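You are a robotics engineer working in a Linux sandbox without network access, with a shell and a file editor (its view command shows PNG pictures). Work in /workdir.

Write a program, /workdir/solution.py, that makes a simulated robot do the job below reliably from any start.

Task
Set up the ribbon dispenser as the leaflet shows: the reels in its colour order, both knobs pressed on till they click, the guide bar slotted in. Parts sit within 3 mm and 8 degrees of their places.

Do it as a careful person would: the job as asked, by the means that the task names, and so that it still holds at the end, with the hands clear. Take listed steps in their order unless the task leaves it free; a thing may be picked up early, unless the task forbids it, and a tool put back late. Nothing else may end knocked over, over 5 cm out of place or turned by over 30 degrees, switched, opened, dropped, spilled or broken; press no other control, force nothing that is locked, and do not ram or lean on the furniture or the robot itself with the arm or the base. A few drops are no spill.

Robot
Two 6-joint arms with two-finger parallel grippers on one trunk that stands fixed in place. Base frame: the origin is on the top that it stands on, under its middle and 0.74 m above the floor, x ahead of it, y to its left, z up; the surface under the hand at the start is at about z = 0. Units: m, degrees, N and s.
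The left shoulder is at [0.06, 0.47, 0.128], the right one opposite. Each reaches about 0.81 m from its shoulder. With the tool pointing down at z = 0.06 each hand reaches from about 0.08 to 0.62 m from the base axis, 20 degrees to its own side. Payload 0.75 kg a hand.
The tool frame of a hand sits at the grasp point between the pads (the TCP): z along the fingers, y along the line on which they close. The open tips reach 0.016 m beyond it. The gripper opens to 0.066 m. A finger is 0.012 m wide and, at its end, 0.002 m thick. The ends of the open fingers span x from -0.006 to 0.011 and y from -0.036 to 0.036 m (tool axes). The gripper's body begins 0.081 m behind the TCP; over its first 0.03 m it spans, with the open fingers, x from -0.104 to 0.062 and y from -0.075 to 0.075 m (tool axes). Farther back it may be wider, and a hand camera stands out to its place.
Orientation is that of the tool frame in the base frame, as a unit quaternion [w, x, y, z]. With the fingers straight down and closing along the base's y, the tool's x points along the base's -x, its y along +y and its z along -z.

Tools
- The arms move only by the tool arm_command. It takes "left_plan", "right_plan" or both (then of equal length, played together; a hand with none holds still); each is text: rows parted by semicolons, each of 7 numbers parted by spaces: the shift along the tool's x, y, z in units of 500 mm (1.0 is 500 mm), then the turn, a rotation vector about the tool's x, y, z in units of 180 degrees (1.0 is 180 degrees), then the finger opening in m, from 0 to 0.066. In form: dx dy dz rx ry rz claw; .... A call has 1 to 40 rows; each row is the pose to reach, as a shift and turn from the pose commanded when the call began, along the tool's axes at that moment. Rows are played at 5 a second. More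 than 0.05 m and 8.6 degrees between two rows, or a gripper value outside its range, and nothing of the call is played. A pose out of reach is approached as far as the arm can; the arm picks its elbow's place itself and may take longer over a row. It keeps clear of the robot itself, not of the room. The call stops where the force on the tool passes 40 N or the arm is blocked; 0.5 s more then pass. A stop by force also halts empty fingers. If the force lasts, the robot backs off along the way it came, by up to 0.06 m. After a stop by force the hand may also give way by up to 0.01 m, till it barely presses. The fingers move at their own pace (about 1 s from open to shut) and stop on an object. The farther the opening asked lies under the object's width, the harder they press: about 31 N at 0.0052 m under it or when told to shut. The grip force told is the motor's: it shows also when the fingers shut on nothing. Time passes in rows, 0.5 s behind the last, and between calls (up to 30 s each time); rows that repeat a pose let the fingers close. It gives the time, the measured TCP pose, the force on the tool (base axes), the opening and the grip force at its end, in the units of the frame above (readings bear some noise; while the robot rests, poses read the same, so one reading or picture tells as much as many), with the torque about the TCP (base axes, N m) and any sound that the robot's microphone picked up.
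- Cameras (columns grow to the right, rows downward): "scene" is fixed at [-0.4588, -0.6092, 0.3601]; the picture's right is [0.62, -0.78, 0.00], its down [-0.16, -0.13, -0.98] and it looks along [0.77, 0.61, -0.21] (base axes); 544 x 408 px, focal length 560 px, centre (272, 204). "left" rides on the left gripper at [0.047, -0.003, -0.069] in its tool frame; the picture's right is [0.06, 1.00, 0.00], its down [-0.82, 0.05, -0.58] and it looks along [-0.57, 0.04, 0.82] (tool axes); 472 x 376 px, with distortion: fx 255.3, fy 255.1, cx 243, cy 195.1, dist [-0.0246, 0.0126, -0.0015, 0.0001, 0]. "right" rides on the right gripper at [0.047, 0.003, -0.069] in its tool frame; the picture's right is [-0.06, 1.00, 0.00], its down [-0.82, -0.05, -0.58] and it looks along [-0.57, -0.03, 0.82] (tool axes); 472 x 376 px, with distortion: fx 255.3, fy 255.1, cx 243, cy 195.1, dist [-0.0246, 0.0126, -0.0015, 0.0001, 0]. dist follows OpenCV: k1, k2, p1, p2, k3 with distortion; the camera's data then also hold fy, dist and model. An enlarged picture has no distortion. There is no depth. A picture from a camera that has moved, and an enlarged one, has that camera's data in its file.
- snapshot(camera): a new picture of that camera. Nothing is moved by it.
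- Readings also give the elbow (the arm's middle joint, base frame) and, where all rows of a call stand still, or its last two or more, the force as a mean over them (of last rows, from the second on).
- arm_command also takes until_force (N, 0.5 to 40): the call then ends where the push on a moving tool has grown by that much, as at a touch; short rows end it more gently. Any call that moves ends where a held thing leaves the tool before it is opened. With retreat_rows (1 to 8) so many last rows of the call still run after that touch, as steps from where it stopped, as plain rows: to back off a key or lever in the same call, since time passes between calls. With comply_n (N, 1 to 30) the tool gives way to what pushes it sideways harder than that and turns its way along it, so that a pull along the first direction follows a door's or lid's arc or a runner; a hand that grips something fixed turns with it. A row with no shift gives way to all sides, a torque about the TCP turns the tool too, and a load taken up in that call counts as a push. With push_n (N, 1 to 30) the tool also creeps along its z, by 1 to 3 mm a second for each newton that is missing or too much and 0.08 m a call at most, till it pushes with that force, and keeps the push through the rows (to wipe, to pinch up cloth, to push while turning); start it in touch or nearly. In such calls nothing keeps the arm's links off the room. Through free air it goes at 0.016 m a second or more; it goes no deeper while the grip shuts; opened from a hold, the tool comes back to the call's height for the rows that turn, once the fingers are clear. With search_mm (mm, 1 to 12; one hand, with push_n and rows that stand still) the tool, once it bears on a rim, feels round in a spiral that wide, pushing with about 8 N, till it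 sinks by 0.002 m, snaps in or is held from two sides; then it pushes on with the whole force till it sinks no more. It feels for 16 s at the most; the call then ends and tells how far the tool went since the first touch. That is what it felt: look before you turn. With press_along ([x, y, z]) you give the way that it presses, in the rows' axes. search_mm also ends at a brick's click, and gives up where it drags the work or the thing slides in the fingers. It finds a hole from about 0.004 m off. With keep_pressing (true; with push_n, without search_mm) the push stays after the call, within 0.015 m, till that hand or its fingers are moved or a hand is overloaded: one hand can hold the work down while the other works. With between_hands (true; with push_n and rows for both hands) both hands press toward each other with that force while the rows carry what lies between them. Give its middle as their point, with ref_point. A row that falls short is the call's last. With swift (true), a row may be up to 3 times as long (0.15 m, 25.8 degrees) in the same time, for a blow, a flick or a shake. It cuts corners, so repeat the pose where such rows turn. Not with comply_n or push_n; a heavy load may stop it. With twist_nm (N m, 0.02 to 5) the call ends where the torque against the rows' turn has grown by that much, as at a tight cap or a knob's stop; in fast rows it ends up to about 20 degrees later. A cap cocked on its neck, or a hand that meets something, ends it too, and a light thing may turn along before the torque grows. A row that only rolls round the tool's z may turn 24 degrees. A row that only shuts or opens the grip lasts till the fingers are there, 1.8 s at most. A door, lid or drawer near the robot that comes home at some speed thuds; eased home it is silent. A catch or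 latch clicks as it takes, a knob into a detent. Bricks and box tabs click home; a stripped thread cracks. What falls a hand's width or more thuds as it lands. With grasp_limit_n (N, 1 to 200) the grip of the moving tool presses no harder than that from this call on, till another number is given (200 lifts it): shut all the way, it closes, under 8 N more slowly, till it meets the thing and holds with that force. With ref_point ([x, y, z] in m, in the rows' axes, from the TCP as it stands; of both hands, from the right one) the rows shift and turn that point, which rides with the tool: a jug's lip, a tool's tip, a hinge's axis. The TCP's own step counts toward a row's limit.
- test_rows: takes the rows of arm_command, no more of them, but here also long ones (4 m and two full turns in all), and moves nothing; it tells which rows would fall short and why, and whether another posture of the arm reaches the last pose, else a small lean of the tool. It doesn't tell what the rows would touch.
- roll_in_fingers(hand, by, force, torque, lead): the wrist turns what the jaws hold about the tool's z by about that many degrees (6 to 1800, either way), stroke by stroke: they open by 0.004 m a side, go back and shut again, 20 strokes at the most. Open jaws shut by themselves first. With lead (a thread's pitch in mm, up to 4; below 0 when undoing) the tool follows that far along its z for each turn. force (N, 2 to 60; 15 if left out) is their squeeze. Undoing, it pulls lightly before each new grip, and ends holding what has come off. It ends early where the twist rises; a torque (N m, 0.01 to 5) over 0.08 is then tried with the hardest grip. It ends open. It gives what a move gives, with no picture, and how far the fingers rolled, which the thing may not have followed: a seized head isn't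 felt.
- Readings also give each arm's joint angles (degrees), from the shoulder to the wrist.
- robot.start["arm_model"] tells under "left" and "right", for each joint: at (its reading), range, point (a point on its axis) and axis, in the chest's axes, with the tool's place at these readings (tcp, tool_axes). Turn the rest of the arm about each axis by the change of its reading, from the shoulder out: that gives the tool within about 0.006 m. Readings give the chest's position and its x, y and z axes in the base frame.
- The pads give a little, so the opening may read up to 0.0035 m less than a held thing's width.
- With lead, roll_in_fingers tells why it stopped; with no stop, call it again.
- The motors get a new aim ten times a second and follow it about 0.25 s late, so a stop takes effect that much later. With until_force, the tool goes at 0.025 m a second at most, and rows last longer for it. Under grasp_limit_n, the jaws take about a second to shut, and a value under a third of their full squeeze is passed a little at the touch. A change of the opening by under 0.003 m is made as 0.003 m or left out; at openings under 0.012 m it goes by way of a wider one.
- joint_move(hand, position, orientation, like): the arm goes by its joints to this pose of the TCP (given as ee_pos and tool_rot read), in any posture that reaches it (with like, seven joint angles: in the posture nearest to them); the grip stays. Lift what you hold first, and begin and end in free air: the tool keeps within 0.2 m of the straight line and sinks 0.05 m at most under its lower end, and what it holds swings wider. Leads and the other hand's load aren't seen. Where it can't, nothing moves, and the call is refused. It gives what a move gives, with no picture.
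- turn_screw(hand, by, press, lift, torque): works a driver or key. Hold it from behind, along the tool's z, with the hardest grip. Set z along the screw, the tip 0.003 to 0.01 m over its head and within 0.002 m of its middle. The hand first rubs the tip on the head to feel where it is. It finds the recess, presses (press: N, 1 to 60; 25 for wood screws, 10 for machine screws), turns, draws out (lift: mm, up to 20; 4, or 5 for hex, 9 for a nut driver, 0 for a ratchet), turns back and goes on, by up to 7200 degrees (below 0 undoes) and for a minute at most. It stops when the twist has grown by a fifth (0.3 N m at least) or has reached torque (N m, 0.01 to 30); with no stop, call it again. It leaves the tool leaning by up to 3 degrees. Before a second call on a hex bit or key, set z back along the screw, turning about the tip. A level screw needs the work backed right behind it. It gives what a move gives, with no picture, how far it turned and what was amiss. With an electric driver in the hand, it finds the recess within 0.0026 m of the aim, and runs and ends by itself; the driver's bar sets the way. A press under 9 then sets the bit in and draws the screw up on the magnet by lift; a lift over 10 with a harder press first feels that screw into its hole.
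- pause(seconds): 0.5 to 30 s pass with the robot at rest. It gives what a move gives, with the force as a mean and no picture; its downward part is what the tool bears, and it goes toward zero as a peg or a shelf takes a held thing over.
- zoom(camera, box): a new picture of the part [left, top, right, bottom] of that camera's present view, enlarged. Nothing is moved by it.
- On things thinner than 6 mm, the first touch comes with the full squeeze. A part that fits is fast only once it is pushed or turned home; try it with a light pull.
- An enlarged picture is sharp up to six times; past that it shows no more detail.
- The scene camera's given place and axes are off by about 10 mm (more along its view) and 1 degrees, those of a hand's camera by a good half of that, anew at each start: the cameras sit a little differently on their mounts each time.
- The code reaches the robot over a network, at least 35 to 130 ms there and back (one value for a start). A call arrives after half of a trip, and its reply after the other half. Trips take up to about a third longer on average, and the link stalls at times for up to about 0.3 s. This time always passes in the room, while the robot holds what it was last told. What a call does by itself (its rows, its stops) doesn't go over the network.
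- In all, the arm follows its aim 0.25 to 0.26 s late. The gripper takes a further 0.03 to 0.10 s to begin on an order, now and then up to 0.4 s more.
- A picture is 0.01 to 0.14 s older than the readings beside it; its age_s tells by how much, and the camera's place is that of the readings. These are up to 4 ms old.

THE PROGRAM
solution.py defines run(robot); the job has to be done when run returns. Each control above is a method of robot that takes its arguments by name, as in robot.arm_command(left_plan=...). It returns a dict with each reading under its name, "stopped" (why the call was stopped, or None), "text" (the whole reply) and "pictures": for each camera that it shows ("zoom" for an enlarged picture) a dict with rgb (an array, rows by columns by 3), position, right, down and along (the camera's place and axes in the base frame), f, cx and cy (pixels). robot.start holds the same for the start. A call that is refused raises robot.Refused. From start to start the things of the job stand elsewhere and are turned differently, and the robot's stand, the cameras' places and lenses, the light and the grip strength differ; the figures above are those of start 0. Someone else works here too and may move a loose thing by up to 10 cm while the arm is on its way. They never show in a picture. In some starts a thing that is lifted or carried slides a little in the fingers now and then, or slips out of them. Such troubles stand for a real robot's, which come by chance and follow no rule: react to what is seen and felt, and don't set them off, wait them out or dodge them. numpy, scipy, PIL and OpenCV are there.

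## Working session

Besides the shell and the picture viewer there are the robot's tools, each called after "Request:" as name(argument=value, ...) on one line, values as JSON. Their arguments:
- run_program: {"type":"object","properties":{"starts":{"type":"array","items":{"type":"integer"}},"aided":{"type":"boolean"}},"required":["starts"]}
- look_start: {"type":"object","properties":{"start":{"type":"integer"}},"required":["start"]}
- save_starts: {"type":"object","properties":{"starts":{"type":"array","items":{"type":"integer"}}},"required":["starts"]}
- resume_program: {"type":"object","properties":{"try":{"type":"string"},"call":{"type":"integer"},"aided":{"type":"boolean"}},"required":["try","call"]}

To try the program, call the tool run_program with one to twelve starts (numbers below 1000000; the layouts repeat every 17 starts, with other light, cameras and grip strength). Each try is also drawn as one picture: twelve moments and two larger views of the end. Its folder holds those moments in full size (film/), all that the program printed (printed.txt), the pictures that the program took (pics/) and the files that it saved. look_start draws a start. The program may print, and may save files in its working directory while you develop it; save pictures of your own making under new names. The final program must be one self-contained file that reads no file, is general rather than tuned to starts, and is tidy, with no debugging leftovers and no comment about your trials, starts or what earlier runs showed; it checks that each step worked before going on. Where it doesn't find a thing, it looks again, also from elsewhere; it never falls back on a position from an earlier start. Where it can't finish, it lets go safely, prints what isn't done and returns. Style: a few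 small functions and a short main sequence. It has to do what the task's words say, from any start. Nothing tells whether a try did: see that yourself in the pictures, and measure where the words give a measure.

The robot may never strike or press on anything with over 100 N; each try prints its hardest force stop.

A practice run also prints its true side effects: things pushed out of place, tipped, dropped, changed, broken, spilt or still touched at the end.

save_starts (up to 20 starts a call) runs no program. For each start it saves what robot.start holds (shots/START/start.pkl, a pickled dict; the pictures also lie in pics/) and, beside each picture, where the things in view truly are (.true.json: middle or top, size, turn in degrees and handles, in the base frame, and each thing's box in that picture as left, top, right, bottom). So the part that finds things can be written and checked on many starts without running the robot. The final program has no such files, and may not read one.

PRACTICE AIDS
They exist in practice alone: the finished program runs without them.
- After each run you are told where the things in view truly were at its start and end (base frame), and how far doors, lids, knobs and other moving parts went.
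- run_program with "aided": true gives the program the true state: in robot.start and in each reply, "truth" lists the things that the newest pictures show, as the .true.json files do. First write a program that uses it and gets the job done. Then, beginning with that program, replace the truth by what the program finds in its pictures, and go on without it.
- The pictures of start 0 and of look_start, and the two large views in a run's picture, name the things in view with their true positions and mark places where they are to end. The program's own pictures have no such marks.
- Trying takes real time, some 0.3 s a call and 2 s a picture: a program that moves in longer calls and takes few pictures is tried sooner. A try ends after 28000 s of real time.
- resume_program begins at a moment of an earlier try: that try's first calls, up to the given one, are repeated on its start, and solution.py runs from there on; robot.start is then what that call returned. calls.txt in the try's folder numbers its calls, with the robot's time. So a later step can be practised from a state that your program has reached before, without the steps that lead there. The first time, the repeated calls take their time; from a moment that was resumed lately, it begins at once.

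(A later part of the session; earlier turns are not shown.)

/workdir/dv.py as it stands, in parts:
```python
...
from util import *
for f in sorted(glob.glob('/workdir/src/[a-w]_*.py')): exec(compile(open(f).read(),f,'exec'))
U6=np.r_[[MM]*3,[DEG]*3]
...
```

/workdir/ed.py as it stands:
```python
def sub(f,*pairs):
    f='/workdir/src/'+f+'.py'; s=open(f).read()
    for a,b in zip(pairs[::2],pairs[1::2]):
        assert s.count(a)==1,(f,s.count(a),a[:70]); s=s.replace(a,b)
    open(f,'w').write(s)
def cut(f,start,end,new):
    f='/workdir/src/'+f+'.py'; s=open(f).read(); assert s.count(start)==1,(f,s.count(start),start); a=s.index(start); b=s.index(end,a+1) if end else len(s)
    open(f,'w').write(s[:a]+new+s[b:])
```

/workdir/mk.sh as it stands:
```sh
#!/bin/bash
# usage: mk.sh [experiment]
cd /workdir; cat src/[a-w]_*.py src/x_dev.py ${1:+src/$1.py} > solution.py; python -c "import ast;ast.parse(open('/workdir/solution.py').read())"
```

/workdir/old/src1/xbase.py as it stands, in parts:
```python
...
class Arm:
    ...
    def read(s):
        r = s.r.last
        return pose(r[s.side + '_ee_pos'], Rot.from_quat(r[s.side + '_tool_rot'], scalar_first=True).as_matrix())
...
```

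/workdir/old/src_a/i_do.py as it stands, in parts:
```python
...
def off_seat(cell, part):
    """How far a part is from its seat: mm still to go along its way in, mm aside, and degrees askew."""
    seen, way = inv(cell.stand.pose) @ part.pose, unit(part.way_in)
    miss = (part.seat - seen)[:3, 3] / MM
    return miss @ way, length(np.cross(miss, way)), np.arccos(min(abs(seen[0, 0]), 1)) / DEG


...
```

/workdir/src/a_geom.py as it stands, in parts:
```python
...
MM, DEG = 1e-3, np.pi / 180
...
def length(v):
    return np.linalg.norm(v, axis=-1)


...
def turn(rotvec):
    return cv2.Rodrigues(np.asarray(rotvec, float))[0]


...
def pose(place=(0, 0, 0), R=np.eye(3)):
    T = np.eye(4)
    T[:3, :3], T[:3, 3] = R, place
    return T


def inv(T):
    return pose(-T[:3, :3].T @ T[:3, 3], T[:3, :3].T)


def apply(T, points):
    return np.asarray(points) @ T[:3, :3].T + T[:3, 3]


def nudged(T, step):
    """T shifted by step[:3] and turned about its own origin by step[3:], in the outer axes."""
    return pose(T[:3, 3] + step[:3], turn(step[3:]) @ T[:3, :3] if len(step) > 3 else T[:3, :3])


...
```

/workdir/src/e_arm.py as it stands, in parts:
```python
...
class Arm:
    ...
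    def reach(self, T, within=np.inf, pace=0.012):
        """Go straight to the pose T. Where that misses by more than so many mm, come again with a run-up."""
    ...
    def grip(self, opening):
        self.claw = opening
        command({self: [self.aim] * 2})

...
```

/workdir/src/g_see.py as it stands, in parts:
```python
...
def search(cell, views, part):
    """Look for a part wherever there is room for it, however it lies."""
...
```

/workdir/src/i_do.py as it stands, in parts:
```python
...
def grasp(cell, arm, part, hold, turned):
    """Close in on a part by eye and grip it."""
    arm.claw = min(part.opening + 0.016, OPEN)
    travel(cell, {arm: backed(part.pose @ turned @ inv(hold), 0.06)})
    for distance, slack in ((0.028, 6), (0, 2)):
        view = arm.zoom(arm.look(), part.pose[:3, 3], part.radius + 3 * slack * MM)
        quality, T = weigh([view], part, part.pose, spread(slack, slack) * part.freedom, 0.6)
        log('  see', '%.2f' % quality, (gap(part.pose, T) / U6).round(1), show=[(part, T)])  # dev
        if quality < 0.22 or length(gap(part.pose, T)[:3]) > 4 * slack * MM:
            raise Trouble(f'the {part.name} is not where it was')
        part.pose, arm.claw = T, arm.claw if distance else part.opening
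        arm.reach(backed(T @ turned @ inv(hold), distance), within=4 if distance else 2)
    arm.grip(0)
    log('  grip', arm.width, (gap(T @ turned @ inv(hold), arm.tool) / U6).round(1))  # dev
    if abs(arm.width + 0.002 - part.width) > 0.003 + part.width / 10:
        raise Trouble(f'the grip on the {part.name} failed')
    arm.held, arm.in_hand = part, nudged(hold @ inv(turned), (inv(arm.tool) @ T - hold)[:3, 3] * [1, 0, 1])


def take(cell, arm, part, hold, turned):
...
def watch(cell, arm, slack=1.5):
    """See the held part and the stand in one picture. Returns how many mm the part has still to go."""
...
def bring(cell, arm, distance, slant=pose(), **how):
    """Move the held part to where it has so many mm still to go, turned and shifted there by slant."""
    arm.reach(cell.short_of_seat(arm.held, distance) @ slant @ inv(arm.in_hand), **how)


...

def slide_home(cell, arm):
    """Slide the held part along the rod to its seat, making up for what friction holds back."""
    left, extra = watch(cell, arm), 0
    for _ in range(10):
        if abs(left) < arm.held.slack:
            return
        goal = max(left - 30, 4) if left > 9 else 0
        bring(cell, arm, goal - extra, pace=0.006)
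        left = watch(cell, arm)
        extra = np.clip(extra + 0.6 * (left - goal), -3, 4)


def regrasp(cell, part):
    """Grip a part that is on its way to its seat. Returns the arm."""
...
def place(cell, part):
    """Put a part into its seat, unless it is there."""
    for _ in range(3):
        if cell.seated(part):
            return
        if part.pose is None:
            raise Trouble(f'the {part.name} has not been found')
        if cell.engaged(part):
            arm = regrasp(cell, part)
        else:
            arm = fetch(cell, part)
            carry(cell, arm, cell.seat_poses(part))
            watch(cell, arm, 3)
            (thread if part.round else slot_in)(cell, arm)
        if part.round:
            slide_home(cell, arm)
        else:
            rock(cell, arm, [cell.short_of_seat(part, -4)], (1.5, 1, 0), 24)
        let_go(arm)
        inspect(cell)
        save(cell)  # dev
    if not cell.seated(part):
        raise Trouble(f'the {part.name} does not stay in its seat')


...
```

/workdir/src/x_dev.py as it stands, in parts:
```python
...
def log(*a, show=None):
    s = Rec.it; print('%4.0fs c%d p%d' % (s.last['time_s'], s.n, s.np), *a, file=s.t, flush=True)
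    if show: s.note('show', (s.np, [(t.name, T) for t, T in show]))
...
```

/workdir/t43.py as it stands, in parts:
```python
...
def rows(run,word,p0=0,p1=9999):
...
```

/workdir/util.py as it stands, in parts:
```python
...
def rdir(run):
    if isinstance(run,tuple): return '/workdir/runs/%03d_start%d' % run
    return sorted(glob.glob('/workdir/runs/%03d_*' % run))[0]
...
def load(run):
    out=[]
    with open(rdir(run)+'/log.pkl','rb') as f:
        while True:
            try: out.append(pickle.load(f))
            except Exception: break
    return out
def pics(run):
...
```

```bash
cd /workdir && cat > t64.py <<'EOF'
"""t64.py run [starts]: at each inspect, true 'still to go' of each reel versus the inspect estimate and last held estimate"""
from sh import *
import sys,re,glob
run=int(sys.argv[1]); starts=[int(s) for s in sys.argv[2:]] or sorted(int(d.split('start')[1]) for d in glob.glob('runs/%03d_*'%run))
E1=[];E2=[];FIN=[]
for s in starts:
    P=pics((run,s)); txt=open(rdir((run,s))+'/log.txt').read().splitlines()
    def true_left(k,name):
        tr=(P[k]['truth'] or [])+(P[k-1]['truth'] if P[k]['zoom'] else [])
        st=[t for t in tr if 'stand' in t['name']]; pt=[t for t in tr if name.split()[0] in t['name']]
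        if not st or not pt: return None
        A=pose((*st[0]['centre'][:2],0),turn(Z*st[0]['yaw']*DEG)); x=abs(apply(inv(A),pt[0]['centre'])[0])/MM
        return x-23.5*round(x/23.5)
    off=None; cur=None; out={}; fin={}
    for l in txt:
        k=int(l.split()[2][1:])
        m=re.search(r'move (\w+ reel)',l)
        if m: cur=m.group(1)
        m=re.search(r'off \[ *(-?[\d.]+)',l)
        if m: off=(float(m.group(1)),k)
        m=re.search(r'inspect (\w+ reel) [\d.]+ \[ *(-?[\d.]+)',l)
        if m:
            t=true_left(k,m.group(1))
            if t is None: continue
            if m.group(1) not in out:
                th=true_left(off[1],m.group(1))
                out[m.group(1)]='%s held %.1f/%.1f insp %.1f/%.1f'%(m.group(1)[:2],off[0],np.nan if th is None else th,float(m.group(2)),t)
                E1.append(off[0]-(np.nan if th is None else th)); E2.append(float(m.group(2))-t)
            fin[m.group(1)]=t
    print(s,' | '.join(out.values())); FIN+=list(fin.values()); print('    final',np.round(list(fin.values()),1))
print('held err',np.nanmean(E1).round(2),np.nanstd(E1).round(2),'inspect err',np.mean(E2).round(2),np.std(E2).round(2),np.abs(E2).max().round(2),'final',np.mean(FIN).round(2),np.std(FIN).round(2),np.abs(FIN).max().round(2))
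EOF
python3 t64.py 24 2>&1 | head -40
```

```text
/workdir/t64.py:31: RuntimeWarning: Mean of empty slice
  print('held err',np.nanmean(E1).round(2),np.nanstd(E1).round(2),'inspect err',np.mean(E2).round(2),np.std(E2).round(2),np.abs(E2).max().round(2),'final',np.mean(FIN).round(2),np.std(FIN).round(2),np.abs(FIN).max().round(2))
numpy/lib/_nanfunctions_impl.py:2015: RuntimeWarning: Degrees of freedom <= 0 for slice.
  var = nanvar(a, axis=axis, dtype=dtype, out=out, ddof=ddof,
numpy/_core/fromnumeric.py:3860: RuntimeWarning: Mean of empty slice.
  return _methods._mean(a, axis=axis, dtype=dtype,
numpy/_core/_methods.py:144: RuntimeWarning: invalid value encountered in scalar divide
  ret = ret.dtype.type(ret / rcount)
numpy/_core/_methods.py:222: RuntimeWarning: Degrees of freedom <= 0 for slice
  ret = _var(a, axis=axis, dtype=dtype, out=out, ddof=ddof,
numpy/_core/_methods.py:180: RuntimeWarning: invalid value encountered in divide
  arrmean = um.true_divide(arrmean, div, out=arrmean,
numpy/_core/_methods.py:214: RuntimeWarning: invalid value encountered in scalar divide
  ret = ret.dtype.type(ret / rcount)
87 
    final []
88 
    final []
90 
    final []
91 
    final []
97 
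    final []
98 
    final []
99 
    final []
101 
    final []
103 
    final []
106 
    final []
Traceback (most recent call last):
  File "/workdir/t64.py", line 31, in <module>
    print('held err',np.nanmean(E1).round(2),np.nanstd(E1).round(2),'inspect err',np.mean(E2).round(2),np.std(E2).round(2),np.abs(E2).max().round(2),'final',np.mean(FIN).round(2),np.std(FIN).round(2),np.abs(FIN).max().round(2))
                                                                                                                           ~~~~~~~~~~~~~~^^
```

```bash
cd /workdir && python3 - <<'EOF' 2>&1 | cut -c1-330 | head -40
from sh import *
P=pics((24,90))
for k in (169,170,171,172):
    print(k,P[k]['zoom'],P[k]['truth'] and [t['name'] for t in P[k]['truth']])
for t in P[171]['truth'] or []: print(t)
EOF
```

```text
169 False ['dispenser stand', 'ribbon reel', 'ribbon reel', 'ribbon reel', 'ribbon reel', 'ribbon reel', 'ribbon reel', 'guide bar', 'end knob', 'end knob', 'ribbon dispenser leaflet', 'reel board', 'reel and bar board']
170 False ['dispenser stand', 'ribbon reel', 'ribbon reel', 'ribbon reel', 'ribbon reel', 'ribbon reel', 'ribbon reel', 'guide bar', 'end knob', 'end knob', 'ribbon dispenser leaflet', 'reel board', 'reel and bar board']
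171 False ['dispenser stand', 'ribbon reel', 'ribbon reel', 'ribbon reel', 'ribbon reel', 'ribbon reel', 'ribbon reel', 'guide bar', 'end knob', 'end knob', 'reel board', 'reel and bar board', 'ribbon dispenser leaflet']
172 True ['dispenser stand', 'ribbon reel', 'ribbon reel', 'ribbon reel', 'ribbon reel', 'ribbon reel', 'ribbon reel', 'guide bar', 'end knob', 'end knob', 'reel board', 'reel and bar board', 'ribbon dispenser leaflet']
{'name': 'dispenser stand', 'centre': [0.252, -0.006, 0.051], 'size': [0.224, 0.116, 0.102], 'yaw': 25.0, 'tilt': 0, 'foot_top_z': [0.0, 0.102]}
{'name': 'ribbon reel', 'centre': [0.182, -0.023, 0.083], 'size': [0.022, 0.054, 0.054], 'yaw': -155.0, 'tilt': 11, 'foot_top_z': [0.051, 0.115]}
{'name': 'ribbon reel', 'centre': [0.204, -0.013, 0.083], 'size': [0.022, 0.054, 0.054], 'yaw': 25.0, 'tilt': 35, 'foot_top_z': [0.045, 0.121]}
{'name': 'ribbon reel', 'centre': [0.224, -0.003, 0.083], 'size': [0.022, 0.054, 0.054], 'yaw': 25.0, 'tilt': 5, 'foot_top_z': [0.054, 0.112]}
{'name': 'ribbon reel', 'centre': [0.266, 0.017, 0.083], 'size': [0.022, 0.054, 0.054], 'yaw': 25.0, 'tilt': 30, 'foot_top_z': [0.046, 0.12]}
{'name': 'ribbon reel', 'centre': [0.287, 0.026, 0.083], 'size': [0.022, 0.054, 0.054], 'yaw': -155.0, 'tilt': 43, 'foot_top_z': [0.045, 0.121]}
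{'name': 'ribbon reel', 'centre': [0.307, 0.036, 0.083], 'size': [0.022, 0.054, 0.054], 'yaw': -155.0, 'tilt': 38, 'foot_top_z': [0.045, 0.121]}
{'name': 'guide bar', 'centre': [0.226, -0.288, 0.028], 'size': [0.2, 0.006, 0.026], 'yaw': -92.0, 'tilt': 0, 'foot_top_z': [0.015, 0.041]}
{'name': 'end knob', 'centre': [0.307, 0.23, 0.029], 'size': [0.028, 0.028, 0.023], 'yaw': -5.0, 'tilt': 90, 'foot_top_z': [0.015, 0.044]}
{'name': 'end knob', 'centre': [0.284, -0.22, 0.029], 'size': [0.028, 0.028, 0.023], 'yaw': 177.0, 'tilt': 90, 'foot_top_z': [0.015, 0.043]}
{'name': 'reel board', 'centre': [0.337, 0.297, 0.01], 'size': [0.27, 0.22, 0.02], 'yaw': -95.0, 'tilt': 0, 'foot_top_z': [0.0, 0.02]}
{'name': 'reel and bar board', 'centre': [0.306, -0.291, 0.013], 'size': [0.27, 0.22, 0.025], 'yaw': -92.0, 'tilt': 0, 'foot_top_z': [0.0, 0.025]}
{'name': 'ribbon dispenser leaflet', 'centre': [0.58, 0.0, 0.133], 'size': [0.42, 0.193, 0.265], 'yaw': -90.0, 'tilt': 0, 'foot_top_z': [0.0, 0.265]}
```

```bash
cd /workdir && cat > t64.py <<'EOF'
"""t64.py run [starts]: true 'still to go' of each reel versus the inspect estimate and last held estimate"""
from sh import *
import sys,re,glob
run=int(sys.argv[1]); starts=[int(s) for s in sys.argv[2:]] or sorted(int(d.split('start')[1]) for d in glob.glob('runs/%03d_*'%run))
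E1=[];E2=[];FIN=[]
for s in starts:
    L=load((run,s)); P=pics((run,s)); S={}
    for n,kw,x in L:
        if n=='note' and kw=='show':
            for nm,T in x[1]:
                if T is not None: S.setdefault(x[0],{})[nm]=T
    insp={int(l.split()[2][1:]) for l in open(rdir((run,s))+'/log.txt') if ' inspect ' in l}
    held={};out={};fin={}
    for k,d in S.items():
        if 'stand' not in d: continue
        tr=P[k]['truth'] or []
        st=[t for t in tr if 'stand' in t['name']]; pt=[t for t in tr if t['name']=='ribbon reel']
        if not st or not pt: continue
        A=pose((*st[0]['centre'][:2],0),turn(Z*st[0]['yaw']*DEG))
        if A[:3,0]@d['stand'][:3,0]<0: A=A@pose(R=turn(Z*np.pi))
        for nm in d:
            if 'reel' not in nm: continue
            E=inv(d['stand'])@d[nm]; c=min((apply(inv(A),t['centre']) for t in pt),key=lambda c:length(c-E[:3,3]))
            rank=round(abs(c[0])/0.0235); e,t=abs(E[0,3])/MM-23.5*rank,abs(c[0])/MM-23.5*rank
            if k in insp:
                if nm not in out and nm in held:
                    out[nm]='%s %.1f/%.1f i %.1f/%.1f'%(nm[:2],*held[nm],e,t); E1.append((rank,held[nm][0]-held[nm][1])); E2.append((rank,e-t))
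                fin[rank*np.sign(c[0])]=t
            else: held[nm]=e,t
    print(s,' | '.join(out.values()),' final',np.round([fin[k] for k in sorted(fin)],1)); FIN+=[(abs(k),v) for k,v in fin.items()]
for n,E in (('held',E1),('inspect',E2),('final',FIN)):
    E=np.array(E); print(n,[(r,E[E[:,0]==r,1].mean().round(2).item(),E[E[:,0]==r,1].std().round(2).item(),np.abs(E[E[:,0]==r,1]).max().round(1).item()) for r in (1,2,3)])
EOF
python3 t64.py 24 2>&1 | head -20;  python3 t64.py 23 2>&1 | tail -3
```

```text
87 gr -0.6/-1.3 i -0.6/-0.6 | bl 0.3/-0.4 i 0.2/-0.4 | ye -0.4/0.7 i 0.8/0.7 | pi -0.4/-0.3 i 0.0/-0.3 | re 0.4/0.2 i 0.6/-0.5 | pu -0.1/-1.2 i -0.7/-0.5  final [-0.5  1.1 -0.9 -0.2  0.4 -0.5]
88 gr -0.7/-0.3 i -0.4/-0.5 | bl 0.1/0.2 i -0.1/-0.8 | ye 0.5/0.3 i 0.5/0.3 | pi 0.6/0.0 i 0.1/0.0 | re 0.9/0.2 i 0.3/0.2 | pu -0.8/-1.1 i -1.3/-0.9  final [ 0.1  0.1 -1.  -1.1 -0.1 -1.1]
90 gr 0.5/0.4 i 0.6/0.4 | bl 0.4/-0.7 i 0.3/-1.1 | ye -0.4/0.4 i -0.3/0.4 | pi -0.7/-1.3 i -1.3/-2.2 | re 0.6/1.0 i 0.3/0.1 | pu 5.6/3.8 i -2.4/-2.9  final [-0.3 -1.   0.2 -1.1 -1.3 -0.2]
91 gr 0.6/0.3 i 0.4/0.5 | bl -0.2/-0.4 i -0.3/-1.4 | ye 0.2/-0.5 i -0.6/-0.5 | pi 0.7/-0.2 i 0.2/-0.4 | re -0.4/-1.4 i -1.1/-1.4 | pu -0.9/-1.1 i -1.6/-0.8  final [-1.4 -0.5  0.5 -0.4 -1.4 -1.1]
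97 gr 0.7/1.0 i 1.1/1.0 | bl -0.9/-1.3 i -0.9/-1.3 | ye -0.6/-1.3 i -1.0/-1.3 | pi -0.8/0.4 i -0.2/-0.3 | re -0.0/0.5 i 0.1/0.5 | pu 0.4/0.7 i 0.2/0.7  final [-0.2 -1.5 -0.6 -1.8 -0.6 -0. ]
98 gr -0.1/0.5 i 0.5/0.5 | bl -0.2/-1.5 i -0.8/-1.5 | ye -0.3/0.0 i -0.3/0.0 | pi 0.4/-1.0 i -0.4/-1.0 | re -0.6/-0.5 i -0.3/-0.5 | pu -0.8/-1.5 i -0.7/-1.5  final [-0.5  0.   0.5 -1.5 -1.  -0.5]
99 gr -0.8/-1.7 i -1.1/-1.4 | bl 0.4/0.6 i 0.1/0.3 | ye 0.8/-0.2 i -0.4/-0.5 | pi -0.6/-0.4 i -0.6/-0.8 | re 0.3/-0.3 i -0.4/-0.3 | pu 0.5/1.0 i 1.2/1.4  final [-1.3 -1.2 -1.5 -0.  -1.   1.1]
101 gr -0.5/-0.4 i -0.1/-0.4 | bl 0.3/0.4 i 0.3/0.5 | ye 0.8/0.5 i 0.5/0.5 | pi -0.6/-0.8 i -1.1/-0.9 | re 0.6/0.2 i 0.6/0.1 | pu 7.2/7.6 i 0.6/0.8  final [ 0.1  0.4 -1.3  0.5 -0.9  0.9]
103 gr -0.6/-1.1 i -0.7/-1.1 | bl 0.2/0.2 i -0.0/0.3 | ye 0.1/-0.5 i -0.0/-0.5 | pi 0.5/-0.1 i -0.1/-0.1 | re 0.5/-0.9 i -0.7/-0.9 | pu 0.4/-0.6 i 0.1/-0.6  final [-1.6 -0.2 -1.8 -1.  -0.4 -0.7]
106 gr -0.7/-1.0 i -0.9/-1.0 | bl -0.6/-0.7 i -0.8/-0.7 | ye -0.3/0.2 i 0.2/-0.2 | pi -0.3/-0.4 i -0.7/-0.4 | re -0.8/-0.8 i -0.8/-1.2 | pu -0.1/0.8 i 0.3/0.8  final [-1.2 -0.2 -0.4 -0.7 -0.4  0.8]
held [(1, 0.24, 0.5, 1.3), (2, 0.19, 0.68, 1.4), (3, 0.31, 0.69, 1.8)]
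inspect [(1, 0.28, 0.44, 1.4), (2, 0.14, 0.36, 1.0), (3, 0.1, 0.47, 1.1)]
final [(1, -0.68, 0.73, 1.8), (2, -0.48, 0.67, 1.5), (3, -0.41, 0.74, 1.6)]
held [(1, 0.12, 0.67, 1.4), (2, 0.57, 0.56, 2.2), (3, 0.39, 0.66, 1.9)]
inspect [(1, 0.23, 0.39, 0.9), (2, 0.23, 0.44, 1.0), (3, 0.12, 0.6, 1.6)]
final [(1, -0.47, 0.71, 1.6), (2, -0.89, 0.78, 2.5), (3, -0.54, 0.83, 2.0)]
```

```bash
cd /workdir; grep " p17[4-9] \| p18[2-7] \| p20[2-9] \| p21[0-2] " runs/024_start90/log.txt | grep -v "inspect [gbyr]\|inspect pi" | cut -c1-130 | head -60; python3 sh.py 24 90 176 177 178 -s 0.8 -c 3
```

```text
 385s c328 p174   see 0.48 [ 1.3 -1.4 -0.2 -0.2  0.4 -0.2]
 387s c329 p174     miss [-0.1  0.1  0. ] [ 0  1  1 -1 -1  1]
 387s c331 p176   see 0.44 [ 0.4  0.   0.5  0.2 -0.4  0. ]
 388s c332 p176     miss [ 0.5 -0.3 -0.1] [-1  1  1  1 -1  1]
 390s c333 p176   grip 0.0515 [ 0.1  0.6 -2.3  0.   0.2  0.3]
 390s c335 p178   hold 0.39 [-0.5 -0.3 -0.7 -0.  -0.6  0.3]
 390s c335 p178   stand 0.96 [-0.5 -2.1  2.8 -0.3  0.3  0.2]
 390s c335 p178   off [-0.1  2.1]
 407s c345 p182   see 0.48 [ 1.7 -1.2 -0.9 -0.1  0.2 -0.3]
 409s c346 p182     miss [0.4 0.5 0.2] [ 0  1  1 -1 -1  1]
 409s c348 p184   see 0.44 [ 0.4 -0.1  0.7  0.2 -0.3  0.1]
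 411s c349 p184     miss [ 0.5 -0.4 -0.5] [-1  1  1 -1 -1  1]
 412s c350 p184   grip 0.0514 [-0.2 -0.5 -2.8  0.   0.2 -0.2]
 412s c352 p186   hold 0.44 [ 0.  0.  0. -0.  0.  0.]
 412s c352 p186   stand 0.95 [-0.2 -1.9  1.8 -0.3  0.2  0.1]
 412s c352 p186   off [-0.6  2.2]
 457s c386 p202   see 0.47 [ 1.6 -1.3 -1.1 -0.1  0.2 -0.2]
 459s c387 p202     miss [ 1.1 -0.2  0.4] [-1  1  1 -1 -1  1]
 459s c389 p204   see 0.42 [ 0.5 -0.3  0.9  0.1 -0.2  0.1]
 460s c390 p204     miss [ 0.7  0.5 -0.1] [-1  1  1  1 -1  1]
 462s c391 p204   grip 0.0514 [ 0.1 -0.6 -1.  -0.2 -0.1 -0.3]
 462s c393 p206   hold 0.42 [ 0.  0.  0. -0.  0.  0.]
 462s c393 p206   stand 0.95 [-0.9 -2.9  2.  -0.4  0.2  0.3]
 462s c393 p206   off [0.2 2.6]
 471s c399 p208   stand 0.59 [ 0.8  2.7 -1.8  0.3 -0.1 -0.3]
 471s c399 p208   inspect purple reel 0.42 [-2.6  0.8]
 471s c399 p208 SAVE
 479s c403 p210   see 0.47 [ 1.4 -1.1 -0.8 -0.2  0.4 -0.1]
 480s c404 p210     miss [0.3 0.2 0.1] [ 0  1  1 -1 -1  1]
 480s c406 p212   see 0.43 [ 0.5 -0.4  0.5  0.2 -0.4 -0. ]
 482s c407 p212     miss [-1.3  0.1 -0.6] [-1  1  1  0 -1  1]
 484s c408 p212   grip 0.0514 [-1.2 -0.3 -2.2  0.1 -0.  -0.2]
```

View /workdir/v/a.png

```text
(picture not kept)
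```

```bash
cd /workdir
python3 - <<'EOF' 2>&1 | cut -c1-200 | head -30
from t43 import *
for k,E,c,t,st in rows((24,90),'reel',165,225): print(k,(E[:3,3]/MM).round(1),(E[1:3,0]/DEG).round(1),'true',(c/MM).round(1),t['yaw'],'stand',st['centre'][:2],st['yaw'])
EOF
```

```text
165 [120.6  12.8  81.3] [-0.2  0.3] true [118.6  13.1  82. ] -155.0 stand [0.253, -0.005] 25.0
166 [109.9  14.   84.4] [-0.1  0.1] true [108.3  14.6  85. ] -155.0 stand [0.253, -0.005] 25.0
167 [102.9  16.1  84.4] [-0.2 -0.1] true [102.   15.3  85. ] -155.0 stand [0.252, -0.006] 25.0
168 [102.9  16.1  84.4] [-0.1 -0.1] true [102.   15.3  85. ] -155.0 stand [0.252, -0.006] 25.0
169 [76.1 15.7 85.1] [ 0.2 -0.1] true [74.3 15.  85. ] -156.0 stand [0.252, -0.006] 25.0
178 [70.4 15.  82.4] [-0.  -0.9] true [67.6 14.8 83. ] -155.0 stand [0.252, -0.006] 25.0
186 [69.9 14.6 82.3] [ 0.2 -0.4] true [67.6 14.8 83. ] -155.0 stand [0.252, -0.006] 25.0
206 [70.7 13.9 82.2] [ 0.5 -0.3] true [67.2 13.9 83. ] -155.0 stand [0.252, -0.006] 25.0
214 [69.4 15.2 82. ] [ 0.3 -0.6] true [67.6 14.8 83. ] -155.0 stand [0.252, -0.006] 25.0
216 [69.  15.2 84.9] [0.2 0.6] true [67.6 14.8 85. ] -155.0 stand [0.252, -0.006] 25.0
218 [71.8 15.5 84.6] [-0.2 -0.2] true [69.8 14.9 85. ] -155.0 stand [0.253, -0.006] 25.0
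220 [69.6 14.9 84.8] [-0.1 -0.1] true [67.6 14.8 85. ] -155.0 stand [0.253, -0.006] 25.0
```

```bash
cd /workdir && python3 - <<'EOF' 2>&1 | cut -c1-200 | head -50
from t43 import *
for k,E,c,t,st in rows((24,88),'knob',230,345): print(k,(E[:3,3]/MM).round(1),(E[1:3,0]/DEG).round(1),'true',(c/MM).round(1),t['yaw'],t['tilt'],'stand',st['centre'][:2],st['yaw'])
EOF
grep "move knob\|examine\|grip" runs/024_start88/log.txt | tail -14 | cut -c1-120;  python3 sh.py 24 88 143 144 276 278 -s 0.7 -c 4
```

```text
244 [-131.6   33.6  137.6] [-0.2  0.6] true [-129.2   36.1  140. ] 90.0 95 stand [0.291, 0.001] 170.0
246 [-122.4   14.7   84.1] [-0.3  0.6] true [-120.8   17.3   87. ] 90.0 95 stand [0.291, 0.001] 170.0
248 [-111.3   14.3   85.2] [-0.   0.6] true [-108.7   17.4   88. ] 90.0 95 stand [0.291, 0.001] 170.0
250 [-109.8   16.    87. ] [-1.3 -0.8] true [-109.    19.4   89. ] 87.0 94 stand [0.29, 0.001] 170.0
252 [-109.7   18.    84.6] [-1.2 -0.3] true [-107.8   19.8   87. ] 86.0 93 stand [0.29, 0.001] 169.0
254 [-122.3   17.5   83.2] [-0.1  0.2] true [-121.9   19.1   85. ] 87.0 93 stand [0.289, 0.001] 169.0
256 [-109.4   15.    86.2] [0.6 0.2] true [-109.1   16.5   88. ] 86.0 93 stand [0.289, 0.001] 169.0
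258 [-125.1   17.2   83.5] [-0.2  0.7] true [-124.8   18.5   86. ] 86.0 93 stand [0.289, 0.001] 169.0
260 [-111.3   15.5   84.6] [ 0.1 -0.1] true [-110.3   17.3   87. ] 85.0 92 stand [0.289, 0.001] 169.0
262 [-109.3   16.3   84.7] [-1.  -0.1] true [-108.4   17.6   87. ] 83.0 92 stand [0.289, 0.0] 169.0
264 [-108.9   17.    81.8] [-1.1 -0.3] true [-107.8   19.8   84. ] 83.0 92 stand [0.288, 0.0] 169.0
266 [-122.6   15.6   82.2] [-0.5  0.4] true [-121.7   18.1   84. ] 84.0 93 stand [0.288, 0.0] 169.0
268 [-109.3   14.3   84.4] [-0.2 -0.8] true [-108.2   16.7   86. ] 84.0 92 stand [0.288, 0.0] 169.0
270 [-108.4   15.    84.6] [-0.6 -0.5] true [-108.4   17.6   86. ] 84.0 92 stand [0.287, -0.001] 169.0
272 [-107.7   15.8   84.3] [-0.9 -0.6] true [-108.1   17.9   86. ] 82.0 92 stand [0.286, -0.001] 168.0
274 [-125.2   15.7   82.4] [0.2 1.4] true [-124.4   17.5   85. ] 84.0 93 stand [0.286, -0.001] 168.0
276 [-110.7   15.4   85.1] [-0.1 -0.1] true [-109.1   17.7   87. ] 82.0 91 stand [0.286, -0.001] 168.0
278 [-107.8   16.2   85.9] [-1.3 -1.5] true [-107.1   18.1   88. ] 80.0 91 stand [0.286, -0.001] 168.0
280 [-107.8   16.7   82.9] [-1.1 -0.2] true [-108.1   17.9   85. ] 82.0 93 stand [0.285, -0.002] 168.0
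306 [-123.7  -10.9  137.7] [0.3 0.2] true [-123.4  -10.9  137. ] 78.0 90 stand [0.285, -0.002] 168.0
308 [-120.8   16.3   83.8] [-0.1 -0.3] true [-121.    16.2   84. ] 79.0 89 stand [0.285, -0.002] 168.0
310 [-110.9   13.7   85. ] [-0.1 -0.1] true [-111.2   13.2   85. ] 78.0 90 stand [0.285, -0.002] 168.0
312 [-122.2   14.7   85.8] [-0.1  0.1] true [-121.6   14.    86. ] 78.0 90 stand [0.285, -0.002] 168.0
314 [-110.4   15.7   84.4] [-0.2 -0.1] true [-110.6   15.3   84. ] 78.0 90 stand [0.285, -0.002] 168.0
316 [-101.2   14.8   84.7] [0.2 0. ] true [-101.4   15.3   84. ] 78.0 90 stand [0.285, -0.001] 168.0
318 [-101.2   14.8   84.7] [0.2 0. ] true [-101.4   15.3   84. ] 78.0 90 stand [0.285, -0.001] 168.0
336 [125.9  16.9 143.3] [-0.3 -0.1] true [125.3  16.4 144. ] 78.0 90 stand [0.285, -0.002] 168.0
338 [121.4  16.2  85.6] [0.4 0. ] true [120.4  15.4  86. ] 77.0 90 stand [0.285, -0.002] 168.0
340 [110.6  15.6  84.2] [-0.2 -0.3] true [110.2  15.3  85. ] 78.0 90 stand [0.285, -0.002] 168.0
342 [103.4  14.9  83.9] [ 0. -0.] true [103.2  14.8  84. ] 78.0 90 stand [0.285, -0.002] 168.0
344 [103.2  15.   83.9] [ 0.  -0.1] true [102.2  14.6  84. ] 78.0 90 stand [0.285, -0.002] 168.0
 471s c373 p198   grip 0.0528 [ 0.8  1.1 -1.   0.1 -0.1 -0.2]
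 500s c396 p208   grip 0.052 [-0.8 -1.9 -0.4 -0.2  0.2  0. ]
 541s c443 p236   examine 0.37 0.50 hole 0.33 -0.38637430800594696
 541s c443 p236 move knob right cost 2.2 pitch 20 False
 553s c452 p240   grip 0.0308 [ 0.2  1.2 -0.3 -0.  -0.   0.5]
 674s c566 p298   examine 0.41 0.65 hole 0.13 -0.4326357782649378
 674s c566 p298 move knob left cost 3.0 pitch 10 False
 691s c576 p302   grip 0.0264 [ 1.3  1.8 -2.6  0.3 -0.2 -0. ]
 726s c616 p326   examine 0.29 0.50 hole 0.22 -0.21760879929742022
 730s c619 p328   examine 0.58 0.52 hole 0.74 0.5515998513991408
 730s c619 p328 move knob right cost 0.2 pitch 10 False
 740s c627 p332   grip 0.0264 [-0.1 -0.3 -1.   0.1 -0.  -0.2]
 817s c687 p353   grip 0.0048 [ 0.2 -1.1  0.2 -0.1  0.2  0. ]
 847s c706 p358   grip 0.0048 [ 0.6  1.8 -0.6  0.1 -0.1  0.1]
```

View /workdir/v/a.png

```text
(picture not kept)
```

```bash
cd /workdir; cat runs/02[0-4]_*/log.txt runs/01[78]_*/log.txt | grep "  grip " | awk '{printf "%.1f\n", int($5*2000+0.5)/2}' | sort -n | uniq -c | awk '{printf "%s:%s ", $2, $1}'; echo; grep " p23[4-9] \| p24[0-2] " runs/024_start88/log.txt | cut -c1-120
```

```text
0.0:6 4.5:11 5.0:80 5.5:3 25.0:2 26.0:9 26.5:50 27.0:64 30.5:2 31.0:1 50.5:15 51.0:133 51.5:89 52.0:42 52.5:87 53.0:131 
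 541s c443 p236   examine 0.37 0.50 hole 0.33 -0.38637430800594696
 541s c443 p236 move knob right cost 2.2 pitch 20 False
 548s c447 p238   see 0.67 [-1.  -1.5 -0.3  0.2  0.   0.4]
 550s c448 p238     miss [-1.7 -0.5 -0.3] [ 1  1  1  1 -1 -1]
 550s c450 p240   see 0.45 [-0.4 -0.7 -2.3 -0.6 -0.  -0. ]
 552s c451 p240     miss [1.3 1.4 0.5] [ 1  1  1  1 -1 -1]
 553s c452 p240   grip 0.0308 [ 0.2  1.2 -0.3 -0.  -0.   0.5]
 555s c455 p242   hold 0.46 [-2.   0.2  1.2  0.  -4.8 -0.1]
```

```bash
cd /workdir && grep "  grip 0.03\|  grip 0.025[0-2]\|  grip 0.024" runs/02[0-4]_*/log.txt runs/01[78]_*/log.txt | cut -c1-140; python3 - <<'EOF' 2>&1 | cut -c1-200 | head -30
from sh import *
P=pics((24,88)); L=load((24,88))
S={x[0]:x[1] for n,kw,x in L if n=='note' and kw=='show'}
for k in range(233,243):
    print(k,[(t['centre'],t['yaw'],t['tilt']) for t in P[k]['truth'] or [] if 'knob' in t['name']], [(T[:3,3].round(3), (np.arctan2(T[1,0],T[0,0])/DEG).round()) for n,T in S.get(k,[])])
EOF
python3 sh.py 24 88 236 238 240 242 -s 0.7 -c 4
```

```text
runs/020_start62/log.txt: 564s c467 p250   grip 0.0307 [-0.5 -0.6 -0.7  0.1  0.1 -0.3]
runs/022_start75/log.txt: 521s c385 p196   grip 0.0307 [-0.3  0.3 -0.8  0.   0.1 -0.1]
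runs/024_start88/log.txt: 553s c452 p240   grip 0.0308 [ 0.2  1.2 -0.3 -0.  -0.   0.5]
runs/017_start28/log.txt: 619s c413 p187   grip 0.0251 [-0.7 -0.5 -1.6 -0.2  0.   0. ]
233 [([0.338, 0.182, 0.029], -2.0, 90), ([0.34, -0.232, 0.029], -176.0, 90)] []
234 [([0.338, 0.182, 0.029], -2.0, 90), ([0.34, -0.232, 0.029], -176.0, 90)] []
235 [([0.338, 0.182, 0.029], -2.0, 90), ([0.34, -0.232, 0.029], -176.0, 90)] []
236 [([0.338, 0.182, 0.029], -2.0, 90), ([0.34, -0.232, 0.029], -176.0, 90)] [(array([ 0.341, -0.234,  0.028]), np.float64(94.0))]
237 [([0.338, 0.182, 0.029], -2.0, 90), ([0.34, -0.232, 0.029], -176.0, 90)] []
238 [([0.338, 0.182, 0.029], -2.0, 90), ([0.34, -0.232, 0.029], -176.0, 90)] [(array([ 0.34 , -0.236,  0.028]), np.float64(94.0))]
239 [([0.338, 0.182, 0.029], -2.0, 90), ([0.34, -0.232, 0.029], -176.0, 90)] []
240 [([0.338, 0.182, 0.029], -2.0, 90), ([0.34, -0.232, 0.029], -176.0, 90)] [(array([ 0.34 , -0.236,  0.025]), np.float64(94.0))]
241 [([0.338, 0.182, 0.029], -2.0, 90), ([0.339, -0.232, 0.077], -177.0, 90)] []
242 [([0.338, 0.182, 0.029], -2.0, 90), ([0.339, -0.232, 0.077], -177.0, 90)] [(array([ 0.34 , -0.238,  0.073]), np.float64(94.0))]
```

View /workdir/v/a.png

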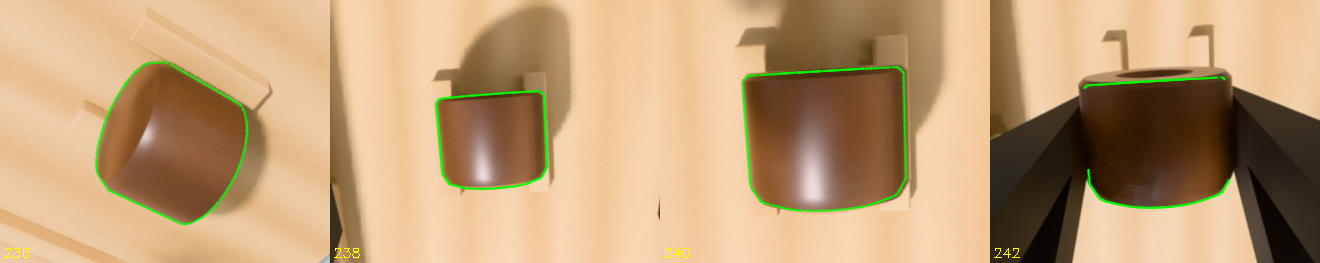

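```bash
cd /workdir && python3 - <<'EOF'
from util import *
L=load((24,88)); w=[(i,r['right_gripper_width']) for i,(n,kw,r) in enumerate(x for x in L if x[0]!='note') if 'right_gripper_width' in r and 450<=i<=460]; print(w)
from ed import *
sub('i_do','''    arm.grip(0)
    log('  grip', arm.width,''','''    arm.grip(0)
    if arm.width > part.width + 0.001:  # the tips have met what the part lies in
        T = nudged(T, 0.003 * Z)
        arm.grip(part.opening)
        arm.reach(T @ turned @ inv(hold))
        arm.grip(0)
    log('  grip', arm.width,''',
'''def slide_home(cell, arm):
    """Slide the held part along the rod to its seat, making up for what friction holds back."""
    left, extra = watch(cell, arm), 0
''','''def slide_home(cell, arm, left):
    """Slide the held part along the rod by the mm that are left, making up for what friction holds back."""
    goal_seems, extra = watch(cell, arm) - left, 0
''',
'''        bring(cell, arm, goal - extra, pace=0.006)
        left = watch(cell, arm)
''','''        bring(cell, arm, goal_seems + goal - extra, pace=0.006)
        left = watch(cell, arm) - goal_seems
''',
'''            arm = regrasp(cell, part)
''','''            left, arm = cell.off_seat(part)[0], regrasp(cell, part)
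''',
'''            (thread if part.round else slot_in)(cell, arm)
''','''            (thread if part.round else slot_in)(cell, arm)
            left = cell.off_seat(part)[0]
''',
'slide_home(cell, arm)\n        else','slide_home(cell, arm, left)\n        else')
EOF
sed -i 's/goal_seems/offset/g' src/i_do.py; sed -n '/^def slide_home/,/^def share/p' src/i_do.py
```

```text
[(451, 0.0432), (452, 0.0308), (453, 0.0272), (456, 0.0272), (459, 0.0272)]
def slide_home(cell, arm, left):
    """Slide the held part along the rod by the mm that are left, making up for what friction holds back."""
    offset, extra = watch(cell, arm) - left, 0
    for _ in range(10):
        if abs(left) < arm.held.slack:
            return
        goal = max(left - 30, 4) if left > 9 else 0
        bring(cell, arm, offset + goal - extra, pace=0.006)
        left = watch(cell, arm) - offset
        extra = np.clip(extra + 0.6 * (left - goal), -3, 4)


def regrasp(cell, part):
    """Grip a part that is on its way to its seat. Returns the arm."""
    for _, arm, hold, turned in grips(cell, part, [part.pose, cell.short_of_seat(part, 0)], limit=30):
        park(cell, cell.other(arm))
        grasp(cell, arm, part, hold, turned)
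        return arm
    raise Trouble(f'no grip on the {part.name}')


def place(cell, part):
    """Put a part into its seat, unless it is there."""
    for _ in range(3):
        if cell.seated(part):
            return
        if part.pose is None:
            raise Trouble(f'the {part.name} has not been found')
        if cell.engaged(part):
            left, arm = cell.off_seat(part)[0], regrasp(cell, part)
        else:
            arm = fetch(cell, part)
            carry(cell, arm, cell.seat_poses(part))
            watch(cell, arm, 3)
            (thread if part.round else slot_in)(cell, arm)
            left = cell.off_seat(part)[0]
        if part.round:
            slide_home(cell, arm, left)
        else:
            rock(cell, arm, [cell.short_of_seat(part, -4)], (1.5, 1, 0), 24)
        let_go(arm)
        inspect(cell)
        save(cell)  # dev
    if not cell.seated(part):
        raise Trouble(f'the {part.name} does not stay in its seat')


def share_knobs(cell):
```

```bash
cd /workdir && python3 - <<'EOF' 2>&1 | head
from util import *
for run in ((24,88),(22,75),(20,62)):
    R=[r for n,kw,r in load(run) if n!='note' and 'right_gripper_width' in r]
    for side in ('left','right'):
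        for i,r in enumerate(R):
            if 0.0305<r[side+'_gripper_width']<0.031: print(run,side,[(x[side+'_gripper_width'],x[side+'_gripper_force']) for x in R[i-1:i+2]])
EOF
grep -n "tips have met" -B2 -A6 src/i_do.py
```

```text
(24, 88) right [(0.0432, 0.0), (0.0308, 33.3), (0.0272, 32.8)]
(22, 75) left [(0.0432, 0.1), (0.0307, 32.9), (0.0269, 33.6)]
(20, 62) left [(0.0438, 0.0), (0.0307, 33.5), (0.0267, 33.5)]
(20, 62) left [(0.0655, 0.2), (0.0307, 0.1), (0.0307, 0.0)]
(20, 62) left [(0.0307, 0.1), (0.0307, 0.0), (0.0145, 0.0)]
16-        arm.reach(backed(T @ turned @ inv(hold), distance), within=4 if distance else 2)
17-    arm.grip(0)
18:    if arm.width > part.width + 0.001:  # the tips have met what the part lies in
19-        T = nudged(T, 0.003 * Z)
20-        arm.grip(part.opening)
21-        arm.reach(T @ turned @ inv(hold))
22-        arm.grip(0)
23-    log('  grip', arm.width, (gap(T @ turned @ inv(hold), arm.tool) / U6).round(1))  # dev
24-    if abs(arm.width + 0.002 - part.width) > 0.003 + part.width / 10:
```

```bash
cd /workdir && cat > fin.py <<'EOF'
"""build the final solution.py (no dev lines)"""
import glob,re,ast,collections
out=[]
for f in sorted(glob.glob('/workdir/src/[a-w]_*.py')):
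    for l in open(f).read().splitlines():
        if '# dev:' in l: out.append(re.match(' *',l).group()+l.split('# dev: ')[1])
        elif not l.endswith('# dev'): out.append(l)
s='\n'.join(out)+'\n'; tree=ast.parse(s); open('/workdir/solution.py','w').write(s)
words=collections.Counter(re.findall(r'[A-Za-z_]\w*',re.sub(r'""".*?"""','',s,flags=re.S)))
names={n.name for n in ast.walk(tree) if isinstance(n,(ast.FunctionDef,ast.ClassDef))}|{n.id for n in ast.walk(tree) if isinstance(n,ast.Name) and isinstance(n.ctx,ast.Store)}|{n.arg for n in ast.walk(tree) if isinstance(n,ast.arg)}|{a.asname or a.name for n in ast.walk(tree) if isinstance(n,(ast.Import,ast.ImportFrom)) for a in n.names}|{n.attr for n in ast.walk(tree) if isinstance(n,ast.Attribute) and isinstance(n.ctx,ast.Store)}
import builtins
print(len(out),'lines; unused:',[n for n in names if words[n]<2],'undefined:',{n.id for n in ast.walk(tree) if isinstance(n,ast.Name)}-names-set(dir(builtins))-{'trouble'})
for i,l in enumerate(out):
    if len(l)>120: print(i+1,len(l),l)
EOF
python3 fin.py
```

```text
1537 lines; unused: ['linear_sum_assignment'] undefined: set()
325 125 BAR += [box((e * 99.9, e * 100), (-3, 3), (-13, 13)) for e in (-1, 1)] * 2  # repeated, so that the short ends count in a fit
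326 128 BAR += [box((n * REEL_PITCH - 9.35, n * REEL_PITCH + 9.35), (-3.02, 3.02), (1.7, 4.7), tone=0.5) for n in (-3, -2, -1, 1, 2, 3)]
334 124 TRUNK = [box((-48, 48), (-48, 48), (-30, 110), 25), Solid(box((-30, 30), (-30, 30), (0, 900)).points @ [X, Y, Z - 0.2 * X])]
437 121     return sum((np.arange(6) <= last) * (np.cross(at - places, -weight * Z) * axes).sum(1) for last, weight, at in lumps)
669 121     fine = np.vstack([np.linspace(a, b, int(np.abs(b - a).max() / (6 * DEG)) + 2) for a, b in zip(corners, corners[1:])])
777 124         scores.append(cv2.filter2D(plan, -1, inside / inside.sum() - around / around.sum(), borderType=cv2.BORDER_CONSTANT))
854 121     logs = np.log(5 + np.vstack([sample(view.rgb, view.project(points)[None])[0, view.shows(points)] for view in views]))
904 124     scores = np.array([cv2.GaussianBlur(plan, (0, 0), 0.3 * size / CELL) - 0.7 * cv2.GaussianBlur(plan, (0, 0), size / CELL)
1032 122     for view in looks_at(cell, part.pose[:3, 3], 0.27, [(0, 15, 0), (-60, 0, -20), (60, 0, 20), (0, 40, 0), (0, -20, 0)]):
1073 130             quality, T = best_of((quality * (1 - 0.12 * ramp(np.hypot(*cell.off_seat(part, T)), 2, 5)), T) for quality, T in fits)
1080 126     for view in looks_at(cell, place, 0.19, [(0, 40, 0), (90, 0, 35), (-90, 0, -35), (0, -25, 0), (0, 20, 25), (0, 20, -25)]):
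1146 123             angles, slacks = zip(*(ease(arm, T) for T in tools + [backed(tools[-1], far) for far in (0.015, 0.035, 0.06)]))
1157 121     """(cost, arm, hold, turn) for each way to hold a part at these poses, best first. choices are earlier such grips."""
1186 125     stances = [turn(Z * yaw * DEG) for yaw in range(0, 360 // part.flips, 30)] + [turn(Y * np.pi / 2)] * (part in cell.reels)
1254 126         return quality * (1 - (0.37 if part.round else 0.15) * ramp(length(slid[:3]) / MM + 8 * length(slid[3:]), -0.7, 3)), T
1478 122     for _, T in sorted(resting_places(cell, part), key=lambda place: place[0] + 3 * length((place[1] - arm.tool)[:3, 3])):
```

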